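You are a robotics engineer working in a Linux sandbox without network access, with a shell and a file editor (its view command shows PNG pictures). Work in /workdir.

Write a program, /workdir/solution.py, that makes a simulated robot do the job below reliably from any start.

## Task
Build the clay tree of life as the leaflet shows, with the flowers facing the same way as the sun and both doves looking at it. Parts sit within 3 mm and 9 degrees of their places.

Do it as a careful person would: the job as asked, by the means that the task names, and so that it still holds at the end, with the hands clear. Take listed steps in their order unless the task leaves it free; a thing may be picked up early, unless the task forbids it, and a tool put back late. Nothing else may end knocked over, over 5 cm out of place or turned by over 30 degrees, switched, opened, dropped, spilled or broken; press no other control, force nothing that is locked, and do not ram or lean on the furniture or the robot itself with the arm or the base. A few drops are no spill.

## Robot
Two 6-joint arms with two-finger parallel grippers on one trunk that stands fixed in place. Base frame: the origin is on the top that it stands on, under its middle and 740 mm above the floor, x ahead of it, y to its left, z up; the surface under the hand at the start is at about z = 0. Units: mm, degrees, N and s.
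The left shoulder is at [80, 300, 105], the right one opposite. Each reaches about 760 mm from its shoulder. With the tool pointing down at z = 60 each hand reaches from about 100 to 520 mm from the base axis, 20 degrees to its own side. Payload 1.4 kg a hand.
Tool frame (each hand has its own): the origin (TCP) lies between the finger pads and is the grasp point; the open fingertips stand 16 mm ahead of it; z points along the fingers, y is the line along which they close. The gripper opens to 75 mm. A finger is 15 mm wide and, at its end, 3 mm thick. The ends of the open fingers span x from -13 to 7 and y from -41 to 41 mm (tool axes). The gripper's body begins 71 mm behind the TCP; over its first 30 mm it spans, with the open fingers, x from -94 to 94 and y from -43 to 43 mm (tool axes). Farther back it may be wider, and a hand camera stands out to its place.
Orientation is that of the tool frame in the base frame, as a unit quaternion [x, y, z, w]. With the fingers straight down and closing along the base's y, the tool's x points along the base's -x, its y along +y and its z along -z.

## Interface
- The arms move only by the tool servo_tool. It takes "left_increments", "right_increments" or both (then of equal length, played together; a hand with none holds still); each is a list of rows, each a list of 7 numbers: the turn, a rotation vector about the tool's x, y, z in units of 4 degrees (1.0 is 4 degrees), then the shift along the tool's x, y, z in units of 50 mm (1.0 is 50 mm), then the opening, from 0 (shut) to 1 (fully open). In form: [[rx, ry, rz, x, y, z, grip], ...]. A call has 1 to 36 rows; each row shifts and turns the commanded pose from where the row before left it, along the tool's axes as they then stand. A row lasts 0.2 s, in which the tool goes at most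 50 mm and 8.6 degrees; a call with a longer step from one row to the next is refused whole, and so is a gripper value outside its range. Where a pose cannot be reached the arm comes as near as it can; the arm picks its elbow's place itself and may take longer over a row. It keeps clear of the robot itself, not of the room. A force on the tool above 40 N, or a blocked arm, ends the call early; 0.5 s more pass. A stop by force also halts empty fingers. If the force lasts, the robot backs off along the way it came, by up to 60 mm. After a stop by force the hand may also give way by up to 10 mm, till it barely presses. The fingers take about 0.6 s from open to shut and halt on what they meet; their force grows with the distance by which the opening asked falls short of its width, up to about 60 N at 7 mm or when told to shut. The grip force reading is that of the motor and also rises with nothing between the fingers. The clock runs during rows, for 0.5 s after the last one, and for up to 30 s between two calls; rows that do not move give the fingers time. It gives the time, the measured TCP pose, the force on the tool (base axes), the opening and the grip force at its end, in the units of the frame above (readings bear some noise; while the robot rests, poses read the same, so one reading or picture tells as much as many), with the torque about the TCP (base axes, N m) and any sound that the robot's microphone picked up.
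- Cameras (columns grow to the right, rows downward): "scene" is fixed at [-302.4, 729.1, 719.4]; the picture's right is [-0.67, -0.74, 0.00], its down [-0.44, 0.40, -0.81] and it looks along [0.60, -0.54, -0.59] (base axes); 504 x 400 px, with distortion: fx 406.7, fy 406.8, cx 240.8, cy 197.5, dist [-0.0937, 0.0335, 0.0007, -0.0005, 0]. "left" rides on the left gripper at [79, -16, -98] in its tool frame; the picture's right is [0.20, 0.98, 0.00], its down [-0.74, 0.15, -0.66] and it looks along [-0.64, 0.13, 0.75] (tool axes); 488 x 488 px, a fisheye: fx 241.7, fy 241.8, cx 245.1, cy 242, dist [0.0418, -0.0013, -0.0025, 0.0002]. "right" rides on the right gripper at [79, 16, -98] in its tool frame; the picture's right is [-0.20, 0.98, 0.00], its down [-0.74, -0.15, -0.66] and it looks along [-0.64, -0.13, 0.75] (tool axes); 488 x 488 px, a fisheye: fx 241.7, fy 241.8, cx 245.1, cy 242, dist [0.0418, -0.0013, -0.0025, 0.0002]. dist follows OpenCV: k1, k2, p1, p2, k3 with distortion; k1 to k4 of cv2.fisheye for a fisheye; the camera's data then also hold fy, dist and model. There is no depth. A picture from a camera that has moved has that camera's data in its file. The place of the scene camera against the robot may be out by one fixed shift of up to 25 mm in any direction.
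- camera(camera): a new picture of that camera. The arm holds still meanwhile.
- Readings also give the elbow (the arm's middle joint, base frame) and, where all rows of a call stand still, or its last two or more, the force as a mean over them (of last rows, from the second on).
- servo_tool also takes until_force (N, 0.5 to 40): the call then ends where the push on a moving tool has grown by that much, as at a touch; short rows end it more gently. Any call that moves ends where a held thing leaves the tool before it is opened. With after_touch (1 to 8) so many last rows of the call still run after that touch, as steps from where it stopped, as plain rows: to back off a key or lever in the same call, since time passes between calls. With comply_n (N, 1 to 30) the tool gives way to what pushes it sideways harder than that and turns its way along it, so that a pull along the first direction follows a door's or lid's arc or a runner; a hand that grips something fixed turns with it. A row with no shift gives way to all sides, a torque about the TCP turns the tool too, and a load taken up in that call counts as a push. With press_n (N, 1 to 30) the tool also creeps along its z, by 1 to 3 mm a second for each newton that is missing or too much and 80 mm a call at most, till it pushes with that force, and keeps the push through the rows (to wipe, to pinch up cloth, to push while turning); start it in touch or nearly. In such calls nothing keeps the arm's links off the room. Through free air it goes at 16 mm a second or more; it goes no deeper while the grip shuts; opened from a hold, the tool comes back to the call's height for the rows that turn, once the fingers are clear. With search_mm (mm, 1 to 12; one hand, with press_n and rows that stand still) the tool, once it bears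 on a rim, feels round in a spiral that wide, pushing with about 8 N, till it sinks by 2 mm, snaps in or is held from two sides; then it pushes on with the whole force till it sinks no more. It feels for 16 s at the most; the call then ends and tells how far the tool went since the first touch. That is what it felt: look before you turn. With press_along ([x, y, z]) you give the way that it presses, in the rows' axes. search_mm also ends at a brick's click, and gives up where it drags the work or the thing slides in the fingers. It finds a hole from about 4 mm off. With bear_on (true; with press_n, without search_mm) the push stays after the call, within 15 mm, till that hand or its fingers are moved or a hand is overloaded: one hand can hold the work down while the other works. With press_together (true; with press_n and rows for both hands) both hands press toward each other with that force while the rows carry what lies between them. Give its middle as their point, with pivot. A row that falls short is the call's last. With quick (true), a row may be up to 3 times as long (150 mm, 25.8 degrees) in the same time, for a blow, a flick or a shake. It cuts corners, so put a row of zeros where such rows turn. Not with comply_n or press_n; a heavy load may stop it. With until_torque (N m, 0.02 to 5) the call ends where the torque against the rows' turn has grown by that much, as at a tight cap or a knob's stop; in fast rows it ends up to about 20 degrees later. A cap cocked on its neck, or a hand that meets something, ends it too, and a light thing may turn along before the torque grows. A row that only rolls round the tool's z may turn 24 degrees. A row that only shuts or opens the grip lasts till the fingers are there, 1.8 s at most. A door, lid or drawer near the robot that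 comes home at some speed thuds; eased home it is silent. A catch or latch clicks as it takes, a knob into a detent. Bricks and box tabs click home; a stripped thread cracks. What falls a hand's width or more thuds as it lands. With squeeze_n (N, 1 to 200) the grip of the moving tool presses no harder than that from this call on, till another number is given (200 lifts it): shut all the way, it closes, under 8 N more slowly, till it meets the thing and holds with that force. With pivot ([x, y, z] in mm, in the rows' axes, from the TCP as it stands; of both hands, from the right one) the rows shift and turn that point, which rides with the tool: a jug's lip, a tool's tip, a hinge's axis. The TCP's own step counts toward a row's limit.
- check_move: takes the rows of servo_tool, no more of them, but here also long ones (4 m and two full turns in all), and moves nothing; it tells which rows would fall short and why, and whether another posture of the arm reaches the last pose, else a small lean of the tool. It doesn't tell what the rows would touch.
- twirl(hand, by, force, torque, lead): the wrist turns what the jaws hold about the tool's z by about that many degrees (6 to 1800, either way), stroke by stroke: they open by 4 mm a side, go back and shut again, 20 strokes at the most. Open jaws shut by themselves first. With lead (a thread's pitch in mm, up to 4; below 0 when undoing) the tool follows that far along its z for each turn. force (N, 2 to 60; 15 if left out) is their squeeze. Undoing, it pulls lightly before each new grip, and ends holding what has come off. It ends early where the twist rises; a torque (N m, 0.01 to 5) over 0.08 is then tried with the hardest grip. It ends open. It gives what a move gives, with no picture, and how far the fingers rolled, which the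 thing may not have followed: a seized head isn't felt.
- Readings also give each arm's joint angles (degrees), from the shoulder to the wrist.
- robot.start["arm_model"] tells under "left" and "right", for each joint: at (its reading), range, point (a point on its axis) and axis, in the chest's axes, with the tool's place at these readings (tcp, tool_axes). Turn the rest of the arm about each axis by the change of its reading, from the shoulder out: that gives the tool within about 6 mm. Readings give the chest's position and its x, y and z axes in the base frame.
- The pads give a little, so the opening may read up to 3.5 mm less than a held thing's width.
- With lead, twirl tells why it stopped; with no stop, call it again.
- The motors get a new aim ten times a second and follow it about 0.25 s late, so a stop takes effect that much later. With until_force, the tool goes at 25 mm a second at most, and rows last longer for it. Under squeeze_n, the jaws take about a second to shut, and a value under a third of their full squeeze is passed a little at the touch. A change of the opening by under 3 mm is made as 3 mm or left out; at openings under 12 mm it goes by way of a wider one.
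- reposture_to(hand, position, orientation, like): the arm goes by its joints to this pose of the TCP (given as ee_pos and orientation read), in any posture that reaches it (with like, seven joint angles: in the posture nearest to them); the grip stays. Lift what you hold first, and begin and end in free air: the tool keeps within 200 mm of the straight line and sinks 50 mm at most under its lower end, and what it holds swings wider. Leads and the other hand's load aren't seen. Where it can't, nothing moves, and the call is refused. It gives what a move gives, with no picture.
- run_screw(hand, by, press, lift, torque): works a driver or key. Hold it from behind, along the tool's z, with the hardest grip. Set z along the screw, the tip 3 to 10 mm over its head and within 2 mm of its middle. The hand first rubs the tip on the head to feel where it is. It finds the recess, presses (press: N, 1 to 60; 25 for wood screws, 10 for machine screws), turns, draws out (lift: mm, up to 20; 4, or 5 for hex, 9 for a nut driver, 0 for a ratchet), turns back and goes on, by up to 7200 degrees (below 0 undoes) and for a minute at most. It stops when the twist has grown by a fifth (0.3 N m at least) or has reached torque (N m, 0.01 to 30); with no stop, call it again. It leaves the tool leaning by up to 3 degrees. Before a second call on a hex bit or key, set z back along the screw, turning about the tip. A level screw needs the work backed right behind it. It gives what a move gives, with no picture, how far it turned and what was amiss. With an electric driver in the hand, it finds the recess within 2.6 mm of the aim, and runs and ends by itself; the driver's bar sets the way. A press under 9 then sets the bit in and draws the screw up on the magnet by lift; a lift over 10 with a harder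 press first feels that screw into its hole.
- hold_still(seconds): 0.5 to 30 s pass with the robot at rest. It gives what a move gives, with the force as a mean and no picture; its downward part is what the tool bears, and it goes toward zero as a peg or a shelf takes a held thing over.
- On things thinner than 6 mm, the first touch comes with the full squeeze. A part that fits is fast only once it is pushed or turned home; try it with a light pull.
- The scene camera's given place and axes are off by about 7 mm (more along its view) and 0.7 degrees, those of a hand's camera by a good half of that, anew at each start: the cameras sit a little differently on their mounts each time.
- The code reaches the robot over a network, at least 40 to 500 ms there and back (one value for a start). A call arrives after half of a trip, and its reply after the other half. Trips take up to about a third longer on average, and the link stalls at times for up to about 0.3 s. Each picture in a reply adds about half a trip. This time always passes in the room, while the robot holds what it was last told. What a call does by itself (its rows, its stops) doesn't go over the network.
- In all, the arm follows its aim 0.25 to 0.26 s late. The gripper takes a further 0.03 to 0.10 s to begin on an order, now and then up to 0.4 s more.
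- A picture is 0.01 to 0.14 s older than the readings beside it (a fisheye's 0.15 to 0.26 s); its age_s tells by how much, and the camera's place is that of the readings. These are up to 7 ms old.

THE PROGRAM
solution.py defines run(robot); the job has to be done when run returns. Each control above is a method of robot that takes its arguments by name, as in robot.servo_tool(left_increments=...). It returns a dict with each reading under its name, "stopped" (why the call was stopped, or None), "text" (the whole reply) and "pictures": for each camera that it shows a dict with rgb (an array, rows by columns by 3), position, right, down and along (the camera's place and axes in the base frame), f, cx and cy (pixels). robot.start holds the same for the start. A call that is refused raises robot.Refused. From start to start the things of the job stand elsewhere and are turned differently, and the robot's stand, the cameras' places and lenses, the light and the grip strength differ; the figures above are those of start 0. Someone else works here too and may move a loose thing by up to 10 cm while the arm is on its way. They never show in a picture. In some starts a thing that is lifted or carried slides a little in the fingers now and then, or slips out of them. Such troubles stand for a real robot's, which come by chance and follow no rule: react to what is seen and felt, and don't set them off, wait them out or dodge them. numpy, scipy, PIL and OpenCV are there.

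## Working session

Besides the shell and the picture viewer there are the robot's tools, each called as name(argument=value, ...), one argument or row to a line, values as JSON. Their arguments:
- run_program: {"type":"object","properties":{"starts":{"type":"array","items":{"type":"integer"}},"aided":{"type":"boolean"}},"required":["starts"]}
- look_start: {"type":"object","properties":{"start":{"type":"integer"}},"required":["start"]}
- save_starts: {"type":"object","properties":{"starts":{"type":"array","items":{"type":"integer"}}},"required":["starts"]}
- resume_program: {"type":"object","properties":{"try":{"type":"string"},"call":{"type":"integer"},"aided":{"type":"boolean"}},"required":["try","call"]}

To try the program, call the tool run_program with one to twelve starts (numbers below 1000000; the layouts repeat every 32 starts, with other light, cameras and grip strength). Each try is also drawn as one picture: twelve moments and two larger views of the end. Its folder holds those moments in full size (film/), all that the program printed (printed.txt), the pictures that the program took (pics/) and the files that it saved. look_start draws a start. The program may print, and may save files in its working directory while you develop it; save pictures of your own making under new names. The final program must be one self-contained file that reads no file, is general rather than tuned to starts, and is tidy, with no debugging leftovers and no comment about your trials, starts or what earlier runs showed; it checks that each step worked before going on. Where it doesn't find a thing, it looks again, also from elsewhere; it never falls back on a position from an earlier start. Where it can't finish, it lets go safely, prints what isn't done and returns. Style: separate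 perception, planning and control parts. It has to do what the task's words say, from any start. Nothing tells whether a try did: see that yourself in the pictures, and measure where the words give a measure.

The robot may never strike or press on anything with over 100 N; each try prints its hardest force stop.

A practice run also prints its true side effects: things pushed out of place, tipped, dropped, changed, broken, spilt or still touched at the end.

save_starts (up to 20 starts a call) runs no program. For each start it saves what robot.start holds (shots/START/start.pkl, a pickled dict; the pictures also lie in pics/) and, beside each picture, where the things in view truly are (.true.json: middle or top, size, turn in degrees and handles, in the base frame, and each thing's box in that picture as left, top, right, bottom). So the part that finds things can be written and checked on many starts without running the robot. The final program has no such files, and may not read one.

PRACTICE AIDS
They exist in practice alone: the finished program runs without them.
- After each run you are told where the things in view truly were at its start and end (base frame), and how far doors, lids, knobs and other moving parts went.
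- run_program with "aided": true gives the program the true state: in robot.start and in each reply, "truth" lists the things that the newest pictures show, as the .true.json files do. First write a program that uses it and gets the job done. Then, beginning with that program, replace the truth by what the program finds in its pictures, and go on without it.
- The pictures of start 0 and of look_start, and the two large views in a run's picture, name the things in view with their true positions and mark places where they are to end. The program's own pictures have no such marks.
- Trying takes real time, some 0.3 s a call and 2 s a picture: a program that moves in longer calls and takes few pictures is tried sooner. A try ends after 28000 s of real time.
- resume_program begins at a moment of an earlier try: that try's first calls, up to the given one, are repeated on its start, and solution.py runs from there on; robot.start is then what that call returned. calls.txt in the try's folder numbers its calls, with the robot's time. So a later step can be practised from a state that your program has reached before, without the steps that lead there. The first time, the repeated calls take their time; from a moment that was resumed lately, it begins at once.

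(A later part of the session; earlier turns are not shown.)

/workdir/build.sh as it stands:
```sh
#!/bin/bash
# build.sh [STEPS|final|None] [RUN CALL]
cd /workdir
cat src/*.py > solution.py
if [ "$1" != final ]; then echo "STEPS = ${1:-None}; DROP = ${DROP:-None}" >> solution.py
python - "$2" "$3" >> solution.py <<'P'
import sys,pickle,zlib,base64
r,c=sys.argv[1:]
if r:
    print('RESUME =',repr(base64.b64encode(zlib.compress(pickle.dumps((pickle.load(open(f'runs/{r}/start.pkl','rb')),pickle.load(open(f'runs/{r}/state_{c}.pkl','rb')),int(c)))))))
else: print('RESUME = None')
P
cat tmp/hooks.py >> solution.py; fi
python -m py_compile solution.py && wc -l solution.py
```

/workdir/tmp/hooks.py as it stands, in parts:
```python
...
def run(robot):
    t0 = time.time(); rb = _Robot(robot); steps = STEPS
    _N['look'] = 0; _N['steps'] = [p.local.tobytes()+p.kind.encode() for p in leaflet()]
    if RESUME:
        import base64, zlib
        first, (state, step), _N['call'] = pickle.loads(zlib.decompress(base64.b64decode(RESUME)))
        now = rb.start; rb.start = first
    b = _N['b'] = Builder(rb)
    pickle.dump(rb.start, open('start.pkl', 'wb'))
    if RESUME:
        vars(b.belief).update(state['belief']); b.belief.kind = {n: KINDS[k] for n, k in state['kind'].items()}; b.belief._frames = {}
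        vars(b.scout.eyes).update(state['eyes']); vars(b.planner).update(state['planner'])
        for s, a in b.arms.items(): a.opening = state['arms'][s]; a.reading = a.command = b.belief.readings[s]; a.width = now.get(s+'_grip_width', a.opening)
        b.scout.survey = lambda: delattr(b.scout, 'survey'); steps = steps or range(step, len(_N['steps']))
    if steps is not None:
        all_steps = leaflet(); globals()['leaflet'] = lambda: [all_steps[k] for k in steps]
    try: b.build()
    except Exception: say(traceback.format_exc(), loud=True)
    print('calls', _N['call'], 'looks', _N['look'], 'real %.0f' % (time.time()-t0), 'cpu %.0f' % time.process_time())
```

run_program(
  starts=[0,1,2,3,4,5,6,7],
)

```text
start 0: the program ran to its end; ended at 126 s after 32 calls; force stops 0; side effects: tree low is still touched; picture: runs/028_start0/film.png
truly, at the start (base frame, mm): green bough middle [365.0, 370.0, 32.0], turned -91.0 degrees; teal bough middle [224.0, 303.0, 26.0], turned -91.0 degrees; sun crown middle [172.0, 446.0, 48.0], turned -91.0 degrees; orange bead middle [248.0, 488.0, 25.0], turned -91.0 degrees; orange bead middle [246.0, 416.0, 25.0], turned -91.0 degrees; candle middle [392.0, -164.0, 44.0], turned -87.0 degrees; candle middle [400.0, -308.0, 44.0], turned -87.0 degrees; pink flower middle [338.0, -312.0, 34.0], turned -87.0 degrees; pink flower middle [206.0, -175.0, 34.0], turned -87.0 degrees; red clay apple middle [330.0, -168.0, 31.0], turned -87.0 degrees; red clay apple middle [214.0, -319.0, 31.0], turned -87.0 degrees; yellow flower middle [272.0, -243.0, 34.0], turned -87.0 degrees; yellow flower middle [268.0, -171.0, 34.0], turned -87.0 degrees; blue flower middle [210.0, -247.0, 34.0], turned -87.0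 degrees; blue flower middle [334.0, -240.0, 34.0], turned -87.0 degrees; white dove middle [396.0, -236.0, 32.0], turned -87.0 degrees
truly, at the end (base frame, mm): green bough middle [369.0, 372.0, 61.0], turned -91.0 degrees; teal bough middle [224.0, 303.0, 26.0], turned -91.0 degrees; sun crown middle [172.0, 446.0, 48.0], turned -91.0 degrees; orange bead middle [248.0, 488.0, 25.0], turned -91.0 degrees; orange bead middle [246.0, 416.0, 25.0], turned -91.0 degrees; candle middle [392.0, -164.0, 44.0], turned -87.0 degrees; candle middle [400.0, -308.0, 44.0], turned -87.0 degrees; pink flower middle [338.0, -312.0, 34.0], turned -87.0 degrees; pink flower middle [206.0, -175.0, 34.0], turned -87.0 degrees; red clay apple middle [330.0, -168.0, 31.0], turned -87.0 degrees; red clay apple middle [214.0, -319.0, 31.0], turned -87.0 degrees; yellow flower middle [272.0, -243.0, 34.0], turned -87.0 degrees; yellow flower middle [268.0, -171.0, 34.0], turned -87.0 degrees; blue flower middle [210.0, -247.0, 34.0], turned -87.0 degrees; blue flower middle [334.0, -240.0, 34.0], turned -87.0 degrees; white dove middle [396.0, -236.0, 32.0], turned -87.0 degrees
Traceback (most recent call last):
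  File "solution.py", line 2246, in run
    try: b.build()
         ~~~~~~~^^
  File "solution.py", line 2102, in build
    self.fill(todo[0])
    ~~~~~~~~~^^^^^^^^^
  File "solution.py", line 2166, in g
    try: out = f(self, *a, **k)
               ~^^^^^^^^^^^^^^^
  File "solution.py", line 2066, in fill
    if self.attempt(carrier, place):
       ~~~~~~~~~~~~^^^^^^^^^^^^^^^^
  File "solution.py", line 2080, in attempt
    sits_right = carrier.set_in(place)
  File "solution.py", line 1995, in set_in
    left = (self.plug if self.kind.stem else self.thread)(place, spin)
  File "solution.py", line 2166, in g
    try: out = f(self, *a, **k)
               ~^^^^^^^^^^^^^^^
  File "solution.py", line 1946, in thread
    self.approach(place, centred, 12)
    ~~~~~~~~~~~~~^^^^^^^^^^^^^^^^^^^^
  File "solution.py", line 2166, in g
    try: out = f(self, *a, **k)
               ~^^^^^^^^^^^^^^^
  File "solution.py", line 2166, in g
    try: out = f(self, *a, **k)
               ~^^^^^^^^^^^^^^^
  File "solution.py", line 1816, in approach
    self.arm.travel(self.tool_for(planned))
    ~~~~~~~~~~~~~~~^^^^^^^^^^^^^^^^^^^^^^^^
  File "solution.py", line 2166, in g
    try: out = f(self, *a, **k)
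               ~^^^^^^^^^^^^^^^
  File "solution.py", line 1677, in travel
    if self.play(route, 30, rests=2) and np.all(np.less(gap_between(self.reading, route[-1]), (25, 10))):
       ~~~~~~~~~^^^^^^^^^^^^^^^^^^^^
  File "solution.py", line 2166, in g
    try: out = f(self, *a, **k)
               ~^^^^^^^^^^^^^^^
  File "solution.py", line 1637, in play
    reply = self.robot.servo_tool(**{self.side + '_increments': rows[first:first + 36]}, **options)
  File "solution.py", line 2146, in g
    n = _N.pop('drop'); w = min(1, (_N['reply'][key[:-10]+'grip_width']+14)/75)
                                    ~~~~~~~~~~~^^^^^^^^^^^^^^^^^^^^^^^^
KeyError: 'left_grip_width'

calls 32 looks 15 real 194 cpu 50

start 1: the program ran to its end; ended at 129 s after 33 calls; force stops 0; side effects: tree low is still touched; picture: runs/028_start1/film.png
truly, at the start (base frame, mm): green bough middle [354.0, 370.0, 32.0], turned -94.0 degrees; teal bough middle [209.0, 310.0, 26.0], turned -94.0 degrees; sun crown middle [164.0, 456.0, 48.0], turned -94.0 degrees; orange bead middle [242.0, 494.0, 25.0], turned -94.0 degrees; orange bead middle [237.0, 422.0, 25.0], turned -94.0 degrees; candle middle [402.0, -159.0, 44.0], turned -90.0 degrees; candle middle [402.0, -303.0, 44.0], turned -90.0 degrees; pink flower middle [340.0, -303.0, 34.0], turned -90.0 degrees; pink flower middle [216.0, -159.0, 34.0], turned -90.0 degrees; red clay apple middle [340.0, -159.0, 31.0], turned -90.0 degrees; red clay apple middle [216.0, -303.0, 31.0], turned -90.0 degrees; yellow flower middle [278.0, -231.0, 34.0], turned -90.0 degrees; yellow flower middle [278.0, -159.0, 34.0], turned -90.0 degrees; blue flower middle [216.0, -231.0, 34.0], turned -90.0 degrees; blue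 flower middle [340.0, -231.0, 34.0], turned -90.0 degrees; white dove middle [402.0, -231.0, 32.0], turned -90.0 degrees
truly, at the end (base frame, mm): green bough middle [356.0, 371.0, 60.0], turned -94.0 degrees; teal bough middle [209.0, 310.0, 26.0], turned -94.0 degrees; sun crown middle [164.0, 456.0, 48.0], turned -94.0 degrees; orange bead middle [242.0, 494.0, 25.0], turned -94.0 degrees; orange bead middle [237.0, 422.0, 25.0], turned -94.0 degrees; candle middle [402.0, -159.0, 44.0], turned -90.0 degrees; candle middle [402.0, -303.0, 44.0], turned -90.0 degrees; pink flower middle [340.0, -303.0, 34.0], turned -90.0 degrees; pink flower middle [216.0, -159.0, 34.0], turned -90.0 degrees; red clay apple middle [340.0, -159.0, 31.0], turned -90.0 degrees; red clay apple middle [216.0, -303.0, 31.0], turned -90.0 degrees; yellow flower middle [278.0, -231.0, 34.0], turned -90.0 degrees; yellow flower middle [278.0, -159.0, 34.0], turned -90.0 degrees; blue flower middle [216.0, -231.0, 34.0], turned -90.0 degrees; blue flower middle [340.0, -231.0, 34.0], turned -90.0 degrees; white dove middle [402.0, -231.0, 32.0], turned -90.0 degrees
Traceback (most recent call last):
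  File "solution.py", line 2246, in run
    try: b.build()
         ~~~~~~~^^
  File "solution.py", line 2102, in build
    self.fill(todo[0])
    ~~~~~~~~~^^^^^^^^^
  File "solution.py", line 2166, in g
    try: out = f(self, *a, **k)
               ~^^^^^^^^^^^^^^^
  File "solution.py", line 2066, in fill
    if self.attempt(carrier, place):
       ~~~~~~~~~~~~^^^^^^^^^^^^^^^^
  File "solution.py", line 2080, in attempt
    sits_right = carrier.set_in(place)
  File "solution.py", line 1995, in set_in
    left = (self.plug if self.kind.stem else self.thread)(place, spin)
  File "solution.py", line 2166, in g
    try: out = f(self, *a, **k)
               ~^^^^^^^^^^^^^^^
  File "solution.py", line 1946, in thread
    self.approach(place, centred, 12)
    ~~~~~~~~~~~~~^^^^^^^^^^^^^^^^^^^^
  File "solution.py", line 2166, in g
    try: out = f(self, *a, **k)
               ~^^^^^^^^^^^^^^^
  File "solution.py", line 2166, in g
    try: out = f(self, *a, **k)
               ~^^^^^^^^^^^^^^^
  File "solution.py", line 1816, in approach
    self.arm.travel(self.tool_for(planned))
    ~~~~~~~~~~~~~~~^^^^^^^^^^^^^^^^^^^^^^^^
  File "solution.py", line 2166, in g
    try: out = f(self, *a, **k)
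               ~^^^^^^^^^^^^^^^
  File "solution.py", line 1677, in travel
    if self.play(route, 30, rests=2) and np.all(np.less(gap_between(self.reading, route[-1]), (25, 10))):
       ~~~~~~~~~^^^^^^^^^^^^^^^^^^^^
  File "solution.py", line 2166, in g
    try: out = f(self, *a, **k)
               ~^^^^^^^^^^^^^^^
  File "solution.py", line 1637, in play
    reply = self.robot.servo_tool(**{self.side + '_increments': rows[first:first + 36]}, **options)
  File "solution.py", line 2146, in g
    n = _N.pop('drop'); w = min(1, (_N['reply'][key[:-10]+'grip_width']+14)/75)
                                    ~~~~~~~~~~~^^^^^^^^^^^^^^^^^^^^^^^^
KeyError: 'left_grip_width'

calls 33 looks 15 real 208 cpu 51

start 2: the program ran to its end; ended at 128 s after 35 calls; force stops 0; side effects: tree low is still touched; picture: runs/028_start2/film.png
truly, at the start (base frame, mm): green bough middle [365.0, 369.0, 32.0], turned -91.0 degrees; teal bough middle [224.0, 301.0, 26.0], turned -91.0 degrees; sun crown middle [171.0, 444.0, 48.0], turned -91.0 degrees; orange bead middle [247.0, 485.0, 25.0], turned -91.0 degrees; orange bead middle [246.0, 413.0, 25.0], turned -91.0 degrees; candle middle [374.0, -179.0, 44.0], turned -91.0 degrees; candle middle [372.0, -323.0, 44.0], turned -91.0 degrees; pink flower middle [310.0, -322.0, 34.0], turned -91.0 degrees; pink flower middle [188.0, -176.0, 34.0], turned -91.0 degrees; red clay apple middle [312.0, -178.0, 31.0], turned -91.0 degrees; red clay apple middle [186.0, -319.0, 31.0], turned -91.0 degrees; yellow flower middle [249.0, -249.0, 34.0], turned -91.0 degrees; yellow flower middle [250.0, -177.0, 34.0], turned -91.0 degrees; blue flower middle [187.0, -247.0, 34.0], turned -91.0 degrees; blue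 flower middle [311.0, -250.0, 34.0], turned -91.0 degrees; white dove middle [373.0, -251.0, 32.0], turned -91.0 degrees
truly, at the end (base frame, mm): green bough middle [369.0, 370.0, 62.0], turned -91.0 degrees; teal bough middle [224.0, 301.0, 26.0], turned -91.0 degrees; sun crown middle [171.0, 444.0, 48.0], turned -91.0 degrees; orange bead middle [247.0, 485.0, 25.0], turned -91.0 degrees; orange bead middle [246.0, 413.0, 25.0], turned -91.0 degrees; candle middle [374.0, -179.0, 44.0], turned -91.0 degrees; candle middle [372.0, -323.0, 44.0], turned -91.0 degrees; pink flower middle [310.0, -322.0, 34.0], turned -91.0 degrees; pink flower middle [188.0, -176.0, 34.0], turned -91.0 degrees; red clay apple middle [312.0, -178.0, 31.0], turned -91.0 degrees; red clay apple middle [186.0, -319.0, 31.0], turned -91.0 degrees; yellow flower middle [249.0, -249.0, 34.0], turned -91.0 degrees; yellow flower middle [250.0, -177.0, 34.0], turned -91.0 degrees; blue flower middle [187.0, -247.0, 34.0], turned -91.0 degrees; blue flower middle [311.0, -250.0, 34.0], turned -91.0 degrees; white dove middle [373.0, -251.0, 32.0], turned -91.0 degrees
Traceback (most recent call last):
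  File "solution.py", line 2246, in run
    try: b.build()
         ~~~~~~~^^
  File "solution.py", line 2102, in build
    self.fill(todo[0])
    ~~~~~~~~~^^^^^^^^^
  File "solution.py", line 2166, in g
    try: out = f(self, *a, **k)
               ~^^^^^^^^^^^^^^^
  File "solution.py", line 2066, in fill
    if self.attempt(carrier, place):
       ~~~~~~~~~~~~^^^^^^^^^^^^^^^^
  File "solution.py", line 2080, in attempt
    sits_right = carrier.set_in(place)
  File "solution.py", line 1995, in set_in
    left = (self.plug if self.kind.stem else self.thread)(place, spin)
  File "solution.py", line 2166, in g
    try: out = f(self, *a, **k)
               ~^^^^^^^^^^^^^^^
  File "solution.py", line 1946, in thread
    self.approach(place, centred, 12)
    ~~~~~~~~~~~~~^^^^^^^^^^^^^^^^^^^^
  File "solution.py", line 2166, in g
    try: out = f(self, *a, **k)
               ~^^^^^^^^^^^^^^^
  File "solution.py", line 2166, in g
    try: out = f(self, *a, **k)
               ~^^^^^^^^^^^^^^^
  File "solution.py", line 1816, in approach
    self.arm.travel(self.tool_for(planned))
    ~~~~~~~~~~~~~~~^^^^^^^^^^^^^^^^^^^^^^^^
  File "solution.py", line 2166, in g
    try: out = f(self, *a, **k)
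               ~^^^^^^^^^^^^^^^
  File "solution.py", line 1677, in travel
    if self.play(route, 30, rests=2) and np.all(np.less(gap_between(self.reading, route[-1]), (25, 10))):
       ~~~~~~~~~^^^^^^^^^^^^^^^^^^^^
  File "solution.py", line 2166, in g
    try: out = f(self, *a, **k)
               ~^^^^^^^^^^^^^^^
  File "solution.py", line 1637, in play
    reply = self.robot.servo_tool(**{self.side + '_increments': rows[first:first + 36]}, **options)
  File "solution.py", line 2146, in g
    n = _N.pop('drop'); w = min(1, (_N['reply'][key[:-10]+'grip_width']+14)/75)
                                    ~~~~~~~~~~~^^^^^^^^^^^^^^^^^^^^^^^^
KeyError: 'left_grip_width'

calls 35 looks 15 real 212 cpu 52

start 3: the program ran to its end; ended at 115 s after 32 calls; force stops 0; side effects: tree low is still touched; picture: runs/028_start3/film.png
truly, at the start (base frame, mm): green bough middle [359.0, 389.0, 32.0], turned -88.0 degrees; teal bough middle [222.0, 313.0, 26.0], turned -88.0 degrees; sun crown middle [161.0, 453.0, 48.0], turned -88.0 degrees; orange bead middle [234.0, 499.0, 25.0], turned -88.0 degrees; orange bead middle [237.0, 427.0, 25.0], turned -88.0 degrees; candle middle [387.0, -193.0, 44.0], turned -96.0 degrees; candle middle [371.0, -336.0, 44.0], turned -96.0 degrees; pink flower middle [309.0, -330.0, 34.0], turned -96.0 degrees; pink flower middle [202.0, -173.0, 34.0], turned -96.0 degrees; red clay apple middle [325.0, -186.0, 31.0], turned -96.0 degrees; red clay apple middle [186.0, -316.0, 31.0], turned -96.0 degrees; yellow flower middle [256.0, -251.0, 34.0], turned -96.0 degrees; yellow flower middle [263.0, -180.0, 34.0], turned -96.0 degrees; blue flower middle [194.0, -244.0, 34.0], turned -96.0 degrees; blue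 flower middle [317.0, -258.0, 34.0], turned -96.0 degrees; white dove middle [379.0, -265.0, 32.0], turned -96.0 degrees
truly, at the end (base frame, mm): green bough middle [362.0, 390.0, 60.0], turned -88.0 degrees; teal bough middle [222.0, 313.0, 26.0], turned -88.0 degrees; sun crown middle [161.0, 453.0, 48.0], turned -88.0 degrees; orange bead middle [234.0, 499.0, 25.0], turned -88.0 degrees; orange bead middle [237.0, 427.0, 25.0], turned -88.0 degrees; candle middle [387.0, -193.0, 44.0], turned -96.0 degrees; candle middle [371.0, -336.0, 44.0], turned -96.0 degrees; pink flower middle [309.0, -330.0, 34.0], turned -96.0 degrees; pink flower middle [202.0, -173.0, 34.0], turned -96.0 degrees; red clay apple middle [325.0, -186.0, 31.0], turned -96.0 degrees; red clay apple middle [186.0, -316.0, 31.0], turned -96.0 degrees; yellow flower middle [256.0, -251.0, 34.0], turned -96.0 degrees; yellow flower middle [263.0, -180.0, 34.0], turned -96.0 degrees; blue flower middle [194.0, -244.0, 34.0], turned -96.0 degrees; blue flower middle [317.0, -258.0, 34.0], turned -96.0 degrees; white dove middle [379.0, -265.0, 32.0], turned -96.0 degrees
Traceback (most recent call last):
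  File "solution.py", line 2246, in run
    try: b.build()
         ~~~~~~~^^
  File "solution.py", line 2102, in build
    self.fill(todo[0])
    ~~~~~~~~~^^^^^^^^^
  File "solution.py", line 2166, in g
    try: out = f(self, *a, **k)
               ~^^^^^^^^^^^^^^^
  File "solution.py", line 2066, in fill
    if self.attempt(carrier, place):
       ~~~~~~~~~~~~^^^^^^^^^^^^^^^^
  File "solution.py", line 2080, in attempt
    sits_right = carrier.set_in(place)
  File "solution.py", line 1995, in set_in
    left = (self.plug if self.kind.stem else self.thread)(place, spin)
  File "solution.py", line 2166, in g
    try: out = f(self, *a, **k)
               ~^^^^^^^^^^^^^^^
  File "solution.py", line 1946, in thread
    self.approach(place, centred, 12)
    ~~~~~~~~~~~~~^^^^^^^^^^^^^^^^^^^^
  File "solution.py", line 2166, in g
    try: out = f(self, *a, **k)
               ~^^^^^^^^^^^^^^^
  File "solution.py", line 2166, in g
    try: out = f(self, *a, **k)
               ~^^^^^^^^^^^^^^^
  File "solution.py", line 1816, in approach
    self.arm.travel(self.tool_for(planned))
    ~~~~~~~~~~~~~~~^^^^^^^^^^^^^^^^^^^^^^^^
  File "solution.py", line 2166, in g
    try: out = f(self, *a, **k)
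               ~^^^^^^^^^^^^^^^
  File "solution.py", line 1677, in travel
    if self.play(route, 30, rests=2) and np.all(np.less(gap_between(self.reading, route[-1]), (25, 10))):
       ~~~~~~~~~^^^^^^^^^^^^^^^^^^^^
  File "solution.py", line 2166, in g
    try: out = f(self, *a, **k)
               ~^^^^^^^^^^^^^^^
  File "solution.py", line 1637, in play
    reply = self.robot.servo_tool(**{self.side + '_increments': rows[first:first + 36]}, **options)
  File "solution.py", line 2146, in g
    n = _N.pop('drop'); w = min(1, (_N['reply'][key[:-10]+'grip_width']+14)/75)
                                    ~~~~~~~~~~~^^^^^^^^^^^^^^^^^^^^^^^^
KeyError: 'left_grip_width'

calls 32 looks 15 real 193 cpu 49

start 4: the program ran to its end; ended at 162 s after 45 calls; force stops 0; side effects: tree low is still touched; picture: runs/028_start4/film.png
truly, at the start (base frame, mm): green bough middle [359.0, 371.0, 32.0], turned -91.0 degrees; teal bough middle [218.0, 302.0, 26.0], turned -91.0 degrees; sun crown middle [164.0, 445.0, 48.0], turned -91.0 degrees; orange bead middle [240.0, 487.0, 25.0], turned -91.0 degrees; orange bead middle [239.0, 415.0, 25.0], turned -91.0 degrees; candle middle [396.0, -156.0, 44.0], turned -87.0 degrees; candle middle [402.0, -300.0, 44.0], turned -87.0 degrees; pink flower middle [340.0, -303.0, 34.0], turned -87.0 degrees; pink flower middle [210.0, -165.0, 34.0], turned -87.0 degrees; red clay apple middle [334.0, -159.0, 31.0], turned -87.0 degrees; red clay apple middle [216.0, -308.0, 31.0], turned -87.0 degrees; yellow flower middle [275.0, -234.0, 34.0], turned -87.0 degrees; yellow flower middle [272.0, -162.0, 34.0], turned -87.0 degrees; blue flower middle [213.0, -236.0, 34.0], turned -87.0 degrees; blue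 flower middle [337.0, -231.0, 34.0], turned -87.0 degrees; white dove middle [399.0, -228.0, 32.0], turned -87.0 degrees
truly, at the end (base frame, mm): green bough middle [337.0, 392.0, 62.0], turned -91.0 degrees; teal bough middle [218.0, 302.0, 26.0], turned -91.0 degrees; sun crown middle [164.0, 445.0, 48.0], turned -91.0 degrees; orange bead middle [240.0, 487.0, 25.0], turned -91.0 degrees; orange bead middle [239.0, 415.0, 25.0], turned -91.0 degrees; candle middle [396.0, -156.0, 44.0], turned -87.0 degrees; candle middle [402.0, -300.0, 44.0], turned -87.0 degrees; pink flower middle [340.0, -303.0, 34.0], turned -87.0 degrees; pink flower middle [210.0, -165.0, 34.0], turned -87.0 degrees; red clay apple middle [334.0, -159.0, 31.0], turned -87.0 degrees; red clay apple middle [216.0, -308.0, 31.0], turned -87.0 degrees; yellow flower middle [275.0, -234.0, 34.0], turned -87.0 degrees; yellow flower middle [272.0, -162.0, 34.0], turned -87.0 degrees; blue flower middle [213.0, -236.0, 34.0], turned -87.0 degrees; blue flower middle [337.0, -231.0, 34.0], turned -87.0 degrees; white dove middle [399.0, -228.0, 32.0], turned -87.0 degrees
TROUBLE in pick the green bough was not where it had been
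Traceback (most recent call last):
  File "solution.py", line 2246, in run
    try: b.build()
         ~~~~~~~^^
  File "solution.py", line 2102, in build
    self.fill(todo[0])
    ~~~~~~~~~^^^^^^^^^
  File "solution.py", line 2166, in g
    try: out = f(self, *a, **k)
               ~^^^^^^^^^^^^^^^
  File "solution.py", line 2066, in fill
    if self.attempt(carrier, place):
       ~~~~~~~~~~~~^^^^^^^^^^^^^^^^
  File "solution.py", line 2080, in attempt
    sits_right = carrier.set_in(place)
  File "solution.py", line 1995, in set_in
    left = (self.plug if self.kind.stem else self.thread)(place, spin)
  File "solution.py", line 2166, in g
    try: out = f(self, *a, **k)
               ~^^^^^^^^^^^^^^^
  File "solution.py", line 1946, in thread
    self.approach(place, centred, 12)
    ~~~~~~~~~~~~~^^^^^^^^^^^^^^^^^^^^
  File "solution.py", line 2166, in g
    try: out = f(self, *a, **k)
               ~^^^^^^^^^^^^^^^
  File "solution.py", line 2166, in g
    try: out = f(self, *a, **k)
               ~^^^^^^^^^^^^^^^
  File "solution.py", line 1816, in approach
    self.arm.travel(self.tool_for(planned))
    ~~~~~~~~~~~~~~~^^^^^^^^^^^^^^^^^^^^^^^^
  File "solution.py", line 2166, in g
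    try: out = f(self, *a, **k)
               ~^^^^^^^^^^^^^^^
  File "solution.py", line 1677, in travel
    if self.play(route, 30, rests=2) and np.all(np.less(gap_between(self.reading, route[-1]), (25, 10))):
       ~~~~~~~~~^^^^^^^^^^^^^^^^^^^^
  File "solution.py", line 2166, in g
    try: out = f(self, *a, **k)
               ~^^^^^^^^^^^^^^^
  File "solution.py", line 1637, in play
    reply = self.robot.servo_tool(**{self.side + '_increments': rows[first:first + 36]}, **options)
  File "solution.py", line 2146, in g
    n = _N.pop('drop'); w = min(1, (_N['reply'][key[:-10]+'grip_width']+14)/75)
                                    ~~~~~~~~~~~^^^^^^^^^^^^^^^^^^^^^^^^
KeyError: 'left_grip_width'

calls 45 looks 20 real 218 cpu 56

start 5: the program ran to its end; ended at 128 s after 33 calls; force stops 0; side effects: tree low is still touched; picture: runs/028_start5/film.png
truly, at the start (base frame, mm): green bough middle [356.0, 376.0, 32.0], turned -93.0 degrees; teal bough middle [213.0, 313.0, 26.0], turned -93.0 degrees; sun crown middle [165.0, 457.0, 48.0], turned -93.0 degrees; orange bead middle [242.0, 497.0, 25.0], turned -93.0 degrees; orange bead middle [238.0, 425.0, 25.0], turned -93.0 degrees; candle middle [399.0, -209.0, 44.0], turned -102.0 degrees; candle middle [369.0, -349.0, 44.0], turned -102.0 degrees; pink flower middle [309.0, -336.0, 34.0], turned -102.0 degrees; pink flower middle [217.0, -170.0, 34.0], turned -102.0 degrees; red clay apple middle [339.0, -196.0, 31.0], turned -102.0 degrees; red clay apple middle [187.0, -311.0, 31.0], turned -102.0 degrees; yellow flower middle [263.0, -253.0, 34.0], turned -102.0 degrees; yellow flower middle [278.0, -183.0, 34.0], turned -102.0 degrees; blue flower middle [202.0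, -240.0, 34.0], turned -102.0 degrees; blue flower middle [324.0, -266.0, 34.0], turned -102.0 degrees; white dove middle [384.0, -279.0, 32.0], turned -102.0 degrees
truly, at the end (base frame, mm): green bough middle [356.0, 376.0, 62.0], turned -93.0 degrees; teal bough middle [213.0, 313.0, 26.0], turned -93.0 degrees; sun crown middle [165.0, 457.0, 48.0], turned -93.0 degrees; orange bead middle [242.0, 497.0, 25.0], turned -93.0 degrees; orange bead middle [238.0, 425.0, 25.0], turned -93.0 degrees; candle middle [399.0, -209.0, 44.0], turned -102.0 degrees; candle middle [369.0, -349.0, 44.0], turned -102.0 degrees; pink flower middle [309.0, -336.0, 34.0], turned -102.0 degrees; pink flower middle [217.0, -170.0, 34.0], turned -102.0 degrees; red clay apple middle [339.0, -196.0, 31.0], turned -102.0 degrees; red clay apple middle [187.0, -311.0, 31.0], turned -102.0 degrees; yellow flower middle [263.0, -253.0, 34.0], turned -102.0 degrees; yellow flower middle [278.0, -183.0, 34.0], turned -102.0 degrees; blue flower middle [202.0, -240.0, 34.0], turned -102.0 degrees; blue flower middle [324.0, -266.0, 34.0], turned -102.0 degrees; white dove middle [384.0, -279.0, 32.0], turned -102.0 degrees
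Traceback (most recent call last):
  File "solution.py", line 2246, in run
    try: b.build()
         ~~~~~~~^^
  File "solution.py", line 2102, in build
    self.fill(todo[0])
    ~~~~~~~~~^^^^^^^^^
  File "solution.py", line 2166, in g
    try: out = f(self, *a, **k)
               ~^^^^^^^^^^^^^^^
  File "solution.py", line 2066, in fill
    if self.attempt(carrier, place):
       ~~~~~~~~~~~~^^^^^^^^^^^^^^^^
  File "solution.py", line 2080, in attempt
    sits_right = carrier.set_in(place)
  File "solution.py", line 1995, in set_in
    left = (self.plug if self.kind.stem else self.thread)(place, spin)
  File "solution.py", line 2166, in g
    try: out = f(self, *a, **k)
               ~^^^^^^^^^^^^^^^
  File "solution.py", line 1946, in thread
    self.approach(place, centred, 12)
    ~~~~~~~~~~~~~^^^^^^^^^^^^^^^^^^^^
  File "solution.py", line 2166, in g
    try: out = f(self, *a, **k)
               ~^^^^^^^^^^^^^^^
  File "solution.py", line 2166, in g
    try: out = f(self, *a, **k)
               ~^^^^^^^^^^^^^^^
  File "solution.py", line 1816, in approach
    self.arm.travel(self.tool_for(planned))
    ~~~~~~~~~~~~~~~^^^^^^^^^^^^^^^^^^^^^^^^
  File "solution.py", line 2166, in g
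    try: out = f(self, *a, **k)
               ~^^^^^^^^^^^^^^^
  File "solution.py", line 1677, in travel
    if self.play(route, 30, rests=2) and np.all(np.less(gap_between(self.reading, route[-1]), (25, 10))):
       ~~~~~~~~~^^^^^^^^^^^^^^^^^^^^
  File "solution.py", line 2166, in g
    try: out = f(self, *a, **k)
               ~^^^^^^^^^^^^^^^
  File "solution.py", line 1637, in play
    reply = self.robot.servo_tool(**{self.side + '_increments': rows[first:first + 36]}, **options)
  File "solution.py", line 2146, in g
    n = _N.pop('drop'); w = min(1, (_N['reply'][key[:-10]+'grip_width']+14)/75)
                                    ~~~~~~~~~~~^^^^^^^^^^^^^^^^^^^^^^^^
KeyError: 'left_grip_width'

calls 33 looks 15 real 196 cpu 50

start 6: the program ran to its end; ended at 123 s after 34 calls; force stops 0; side effects: tree low is still touched; picture: runs/028_start6/film.png
truly, at the start (base frame, mm): green bough middle [350.0, 375.0, 32.0], turned -93.0 degrees; teal bough middle [207.0, 312.0, 26.0], turned -93.0 degrees; sun crown middle [159.0, 456.0, 48.0], turned -93.0 degrees; orange bead middle [236.0, 495.0, 25.0], turned -93.0 degrees; orange bead middle [232.0, 424.0, 25.0], turned -93.0 degrees; candle middle [383.0, -158.0, 44.0], turned -90.0 degrees; candle middle [383.0, -302.0, 44.0], turned -90.0 degrees; pink flower middle [321.0, -302.0, 34.0], turned -90.0 degrees; pink flower middle [197.0, -158.0, 34.0], turned -90.0 degrees; red clay apple middle [321.0, -158.0, 31.0], turned -90.0 degrees; red clay apple middle [197.0, -302.0, 31.0], turned -90.0 degrees; yellow flower middle [259.0, -230.0, 34.0], turned -90.0 degrees; yellow flower middle [259.0, -158.0, 34.0], turned -90.0 degrees; blue flower middle [197.0, -230.0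, 34.0], turned -90.0 degrees; blue flower middle [321.0, -230.0, 34.0], turned -90.0 degrees; white dove middle [383.0, -230.0, 32.0], turned -90.0 degrees
truly, at the end (base frame, mm): green bough middle [354.0, 376.0, 62.0], turned -93.0 degrees; teal bough middle [207.0, 312.0, 26.0], turned -93.0 degrees; sun crown middle [159.0, 456.0, 48.0], turned -93.0 degrees; orange bead middle [236.0, 495.0, 25.0], turned -93.0 degrees; orange bead middle [232.0, 424.0, 25.0], turned -93.0 degrees; candle middle [383.0, -158.0, 44.0], turned -90.0 degrees; candle middle [383.0, -302.0, 44.0], turned -90.0 degrees; pink flower middle [321.0, -302.0, 34.0], turned -90.0 degrees; pink flower middle [197.0, -158.0, 34.0], turned -90.0 degrees; red clay apple middle [321.0, -158.0, 31.0], turned -90.0 degrees; red clay apple middle [197.0, -302.0, 31.0], turned -90.0 degrees; yellow flower middle [259.0, -230.0, 34.0], turned -90.0 degrees; yellow flower middle [259.0, -158.0, 34.0], turned -90.0 degrees; blue flower middle [197.0, -230.0, 34.0], turned -90.0 degrees; blue flower middle [321.0, -230.0, 34.0], turned -90.0 degrees; white dove middle [383.0, -230.0, 32.0], turned -90.0 degrees
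Traceback (most recent call last):
  File "solution.py", line 2246, in run
    try: b.build()
         ~~~~~~~^^
  File "solution.py", line 2102, in build
    self.fill(todo[0])
    ~~~~~~~~~^^^^^^^^^
  File "solution.py", line 2166, in g
    try: out = f(self, *a, **k)
               ~^^^^^^^^^^^^^^^
  File "solution.py", line 2066, in fill
    if self.attempt(carrier, place):
       ~~~~~~~~~~~~^^^^^^^^^^^^^^^^
  File "solution.py", line 2080, in attempt
    sits_right = carrier.set_in(place)
  File "solution.py", line 1995, in set_in
    left = (self.plug if self.kind.stem else self.thread)(place, spin)
  File "solution.py", line 2166, in g
    try: out = f(self, *a, **k)
               ~^^^^^^^^^^^^^^^
  File "solution.py", line 1946, in thread
    self.approach(place, centred, 12)
    ~~~~~~~~~~~~~^^^^^^^^^^^^^^^^^^^^
  File "solution.py", line 2166, in g
    try: out = f(self, *a, **k)
               ~^^^^^^^^^^^^^^^
  File "solution.py", line 2166, in g
    try: out = f(self, *a, **k)
               ~^^^^^^^^^^^^^^^
  File "solution.py", line 1816, in approach
    self.arm.travel(self.tool_for(planned))
    ~~~~~~~~~~~~~~~^^^^^^^^^^^^^^^^^^^^^^^^
  File "solution.py", line 2166, in g
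    try: out = f(self, *a, **k)
               ~^^^^^^^^^^^^^^^
  File "solution.py", line 1677, in travel
    if self.play(route, 30, rests=2) and np.all(np.less(gap_between(self.reading, route[-1]), (25, 10))):
       ~~~~~~~~~^^^^^^^^^^^^^^^^^^^^
  File "solution.py", line 2166, in g
    try: out = f(self, *a, **k)
               ~^^^^^^^^^^^^^^^
  File "solution.py", line 1637, in play
    reply = self.robot.servo_tool(**{self.side + '_increments': rows[first:first + 36]}, **options)
  File "solution.py", line 2146, in g
    n = _N.pop('drop'); w = min(1, (_N['reply'][key[:-10]+'grip_width']+14)/75)
                                    ~~~~~~~~~~~^^^^^^^^^^^^^^^^^^^^^^^^
KeyError: 'left_grip_width'

calls 34 looks 15 real 201 cpu 52

start 7: the program ran to its end; ended at 174 s after 46 calls; force stops 0; side effects: tree low is still touched; picture: runs/028_start7/film.png
truly, at the start (base frame, mm): green bough middle [401.0, 416.0, 32.0], turned -96.0 degrees; teal bough middle [255.0, 360.0, 26.0], turned -96.0 degrees; sun crown middle [214.0, 507.0, 48.0], turned -96.0 degrees; orange bead middle [293.0, 542.0, 25.0], turned -96.0 degrees; orange bead middle [286.0, 471.0, 25.0], turned -96.0 degrees; candle middle [446.0, -151.0, 44.0], turned -89.0 degrees; candle middle [449.0, -295.0, 44.0], turned -89.0 degrees; pink flower middle [387.0, -297.0, 34.0], turned -89.0 degrees; pink flower middle [260.0, -156.0, 34.0], turned -89.0 degrees; red clay apple middle [384.0, -153.0, 31.0], turned -89.0 degrees; red clay apple middle [263.0, -300.0, 31.0], turned -89.0 degrees; yellow flower middle [323.0, -226.0, 34.0], turned -89.0 degrees; yellow flower middle [322.0, -154.0, 34.0], turned -89.0 degrees; blue flower middle [261.0, -228.0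, 34.0], turned -89.0 degrees; blue flower middle [385.0, -225.0, 34.0], turned -89.0 degrees; white dove middle [447.0, -223.0, 32.0], turned -89.0 degrees
truly, at the end (base frame, mm): green bough middle [403.0, 416.0, 62.0], turned -96.0 degrees; teal bough middle [255.0, 360.0, 26.0], turned -96.0 degrees; sun crown middle [214.0, 507.0, 48.0], turned -96.0 degrees; orange bead middle [293.0, 542.0, 25.0], turned -96.0 degrees; orange bead middle [286.0, 471.0, 25.0], turned -96.0 degrees; candle middle [446.0, -151.0, 44.0], turned -89.0 degrees; candle middle [449.0, -295.0, 44.0], turned -89.0 degrees; pink flower middle [387.0, -297.0, 34.0], turned -89.0 degrees; pink flower middle [260.0, -156.0, 34.0], turned -89.0 degrees; red clay apple middle [384.0, -153.0, 31.0], turned -89.0 degrees; red clay apple middle [263.0, -300.0, 31.0], turned -89.0 degrees; yellow flower middle [323.0, -226.0, 34.0], turned -89.0 degrees; yellow flower middle [322.0, -154.0, 34.0], turned -89.0 degrees; blue flower middle [261.0, -228.0, 34.0], turned -89.0 degrees; blue flower middle [385.0, -225.0, 34.0], turned -89.0 degrees; white dove middle [447.0, -223.0, 32.0], turned -89.0 degrees
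Traceback (most recent call last):
  File "solution.py", line 2246, in run
    try: b.build()
         ~~~~~~~^^
  File "solution.py", line 2102, in build
    self.fill(todo[0])
    ~~~~~~~~~^^^^^^^^^
  File "solution.py", line 2166, in g
    try: out = f(self, *a, **k)
               ~^^^^^^^^^^^^^^^
  File "solution.py", line 2066, in fill
    if self.attempt(carrier, place):
       ~~~~~~~~~~~~^^^^^^^^^^^^^^^^
  File "solution.py", line 2080, in attempt
    sits_right = carrier.set_in(place)
  File "solution.py", line 1995, in set_in
    left = (self.plug if self.kind.stem else self.thread)(place, spin)
  File "solution.py", line 2166, in g
    try: out = f(self, *a, **k)
               ~^^^^^^^^^^^^^^^
  File "solution.py", line 1946, in thread
    self.approach(place, centred, 12)
    ~~~~~~~~~~~~~^^^^^^^^^^^^^^^^^^^^
  File "solution.py", line 2166, in g
    try: out = f(self, *a, **k)
               ~^^^^^^^^^^^^^^^
  File "solution.py", line 2166, in g
    try: out = f(self, *a, **k)
               ~^^^^^^^^^^^^^^^
  File "solution.py", line 1816, in approach
    self.arm.travel(self.tool_for(planned))
    ~~~~~~~~~~~~~~~^^^^^^^^^^^^^^^^^^^^^^^^
  File "solution.py", line 2166, in g
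    try: out = f(self, *a, **k)
               ~^^^^^^^^^^^^^^^
  File "solution.py", line 1677, in travel
    if self.play(route, 30, rests=2) and np.all(np.less(gap_between(self.reading, route[-1]), (25, 10))):
       ~~~~~~~~~^^^^^^^^^^^^^^^^^^^^
  File "solution.py", line 2166, in g
    try: out = f(self, *a, **k)
               ~^^^^^^^^^^^^^^^
  File "solution.py", line 1637, in play
    reply = self.robot.servo_tool(**{self.side + '_increments': rows[first:first + 36]}, **options)
  File "solution.py", line 2146, in g
    n = _N.pop('drop'); w = min(1, (_N['reply'][key[:-10]+'grip_width']+14)/75)
                                    ~~~~~~~~~~~^^^^^^^^^^^^^^^^^^^^^^^^
KeyError: 'left_grip_width'

calls 46 looks 19 real 209 cpu 48
```

```bash
cd /workdir && sed -i "s/(_N\['reply'\]\[key\[:-10\]+'grip_width'\]+14)/(_N['b'].arms[key[:-11]].width+14)/; s/except Exception: say(traceback.format_exc(), loud=True)/except Exception: say(traceback.format_exc()); print(traceback.format_exc().splitlines()[-1])/" tmp/hooks.py && DROP="(1,34)" ./build.sh "[0,7,8,13,14]"; rm -rf runs/028_*
```

```text
2248 solution.py
```

run_program(
  starts=[0,1],
)

```text
start 0: the program ran to its end; ended at 1304 s after 455 calls; force stops 0; side effects: tree middle was dropped, not set down; tree crown was dropped, not set down; tree low was dropped, not set down; tree bead1 was dropped, not set down; picture: runs/029_start0/film.png
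truly, at the start (base frame, mm): green bough middle [365.0, 370.0, 32.0], turned -91.0 degrees; teal bough middle [224.0, 303.0, 26.0], turned -91.0 degrees; sun crown middle [172.0, 446.0, 48.0], turned -91.0 degrees; orange bead middle [248.0, 488.0, 25.0], turned -91.0 degrees; orange bead middle [246.0, 416.0, 25.0], turned -91.0 degrees; candle middle [392.0, -164.0, 44.0], turned -87.0 degrees; candle middle [400.0, -308.0, 44.0], turned -87.0 degrees; pink flower middle [338.0, -312.0, 34.0], turned -87.0 degrees; pink flower middle [206.0, -175.0, 34.0], turned -87.0 degrees; red clay apple middle [330.0, -168.0, 31.0], turned -87.0 degrees; red clay apple middle [214.0, -319.0, 31.0], turned -87.0 degrees; yellow flower middle [272.0, -243.0, 34.0], turned -87.0 degrees; yellow flower middle [268.0, -171.0, 34.0], turned -87.0 degrees; blue flower middle [210.0, -247.0, 34.0], turned -87.0 degrees; blue flower middle [334.0, -240.0, 34.0], turned -87.0 degrees; white dove middle [396.0, -236.0, 32.0], turned -87.0 degrees
truly, at the end (base frame, mm): green bough middle [220.0, 90.0, 57.0], turned -89.0 degrees; teal bough middle [220.0, 90.0, 109.0], turned -90.0 degrees; sun crown middle [71.0, 435.0, 15.0], turned -66.0 degrees; orange bead middle [220.0, 90.0, 134.0], turned -94.0 degrees; orange bead middle [221.0, 89.0, 76.0], turned -130.0 degrees; candle middle [392.0, -164.0, 44.0], turned -87.0 degrees; candle middle [400.0, -308.0, 44.0], turned -87.0 degrees; pink flower middle [338.0, -312.0, 34.0], turned -87.0 degrees; pink flower middle [206.0, -175.0, 34.0], turned -87.0 degrees; red clay apple middle [330.0, -168.0, 31.0], turned -87.0 degrees; red clay apple middle [214.0, -319.0, 31.0], turned -87.0 degrees; yellow flower middle [272.0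, -243.0, 34.0], turned -87.0 degrees; yellow flower middle [268.0, -171.0, 34.0], turned -87.0 degrees; blue flower middle [210.0, -247.0, 34.0], turned -87.0 degrees; blue flower middle [334.0, -240.0, 34.0], turned -87.0 degrees; white dove middle [396.0, -236.0, 32.0], turned -87.0 degrees
NOTE dropped at [417.3, 287.7, 225.0] True
NOTE dropped at [294.4, 306.5, 217.2] True
NOTE dropped at [262.4, 331.3, 227.8] True
NOTE dropped at [246.0, 504.2, 181.0] True
NOTE dropped at [179.8, 434.8, 244.0] True
TROUBLE in fill no crown was found that can be brought to its place
Stopped, since no crown was found that can be brought to its place. Not done: crown
calls 455 looks 137 real 868 cpu 214

start 1: the program ran to its end; ended at 927 s after 343 calls; force stops 0; side effects: none; picture: runs/029_start1/film.png
truly, at the start (base frame, mm): green bough middle [354.0, 370.0, 32.0], turned -94.0 degrees; teal bough middle [209.0, 310.0, 26.0], turned -94.0 degrees; sun crown middle [164.0, 456.0, 48.0], turned -94.0 degrees; orange bead middle [242.0, 494.0, 25.0], turned -94.0 degrees; orange bead middle [237.0, 422.0, 25.0], turned -94.0 degrees; candle middle [402.0, -159.0, 44.0], turned -90.0 degrees; candle middle [402.0, -303.0, 44.0], turned -90.0 degrees; pink flower middle [340.0, -303.0, 34.0], turned -90.0 degrees; pink flower middle [216.0, -159.0, 34.0], turned -90.0 degrees; red clay apple middle [340.0, -159.0, 31.0], turned -90.0 degrees; red clay apple middle [216.0, -303.0, 31.0], turned -90.0 degrees; yellow flower middle [278.0, -231.0, 34.0], turned -90.0 degrees; yellow flower middle [278.0, -159.0, 34.0], turned -90.0 degrees; blue flower middle [216.0, -231.0, 34.0], turned -90.0 degrees; blue flower middle [340.0, -231.0, 34.0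], turned -90.0 degrees; white dove middle [402.0, -231.0, 32.0], turned -90.0 degrees
truly, at the end (base frame, mm): green bough middle [226.0, 95.0, 57.0], turned -92.0 degrees; teal bough middle [225.0, 95.0, 109.0], turned -92.0 degrees; sun crown middle [164.0, 456.0, 48.0], turned -94.0 degrees; orange bead middle [226.0, 95.0, 76.0], turned 128.0 degrees; orange bead middle [314.0, 163.0, 18.0], turned -95.0 degrees; candle middle [402.0, -159.0, 44.0], turned -90.0 degrees; candle middle [402.0, -303.0, 44.0], turned -90.0 degrees; pink flower middle [340.0, -303.0, 34.0], turned -90.0 degrees; pink flower middle [216.0, -159.0, 34.0], turned -90.0 degrees; red clay apple middle [340.0, -159.0, 31.0], turned -90.0 degrees; red clay apple middle [216.0, -303.0, 31.0], turned -90.0 degrees; yellow flower middle [278.0, -231.0, 34.0], turned -90.0 degrees; yellow flower middle [278.0, -159.0, 34.0], turned -90.0 degrees; blue flower middle [216.0, -231.0, 34.0], turned -90.0 degrees; blue flower middle [340.0, -231.0, 34.0], turned -90.0 degrees; white dove middle [402.0, -231.0, 32.0], turned -90.0 degrees
NOTE dropped at [312.0, 129.4, 219.5] True
NOTE dropped at [296.0, 300.4, 220.7] True
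NOTE dropped at [245.1, 363.6, 118.9] False
NOTE dropped at [258.3, 157.4, 215.3] True
TROUBLE in pick the bead was not where it had been
TROUBLE in pick the bead was not where it had been
TROUBLE in pick the bead was not where it had been
TROUBLE in pick the bead was not where it had been
TROUBLE in pick the bead was not where it had been
TROUBLE in fill all tries with the bead failed
Stopped, since all tries with the bead failed. Not done: bead, crown
calls 343 looks 110 real 661 cpu 193
```

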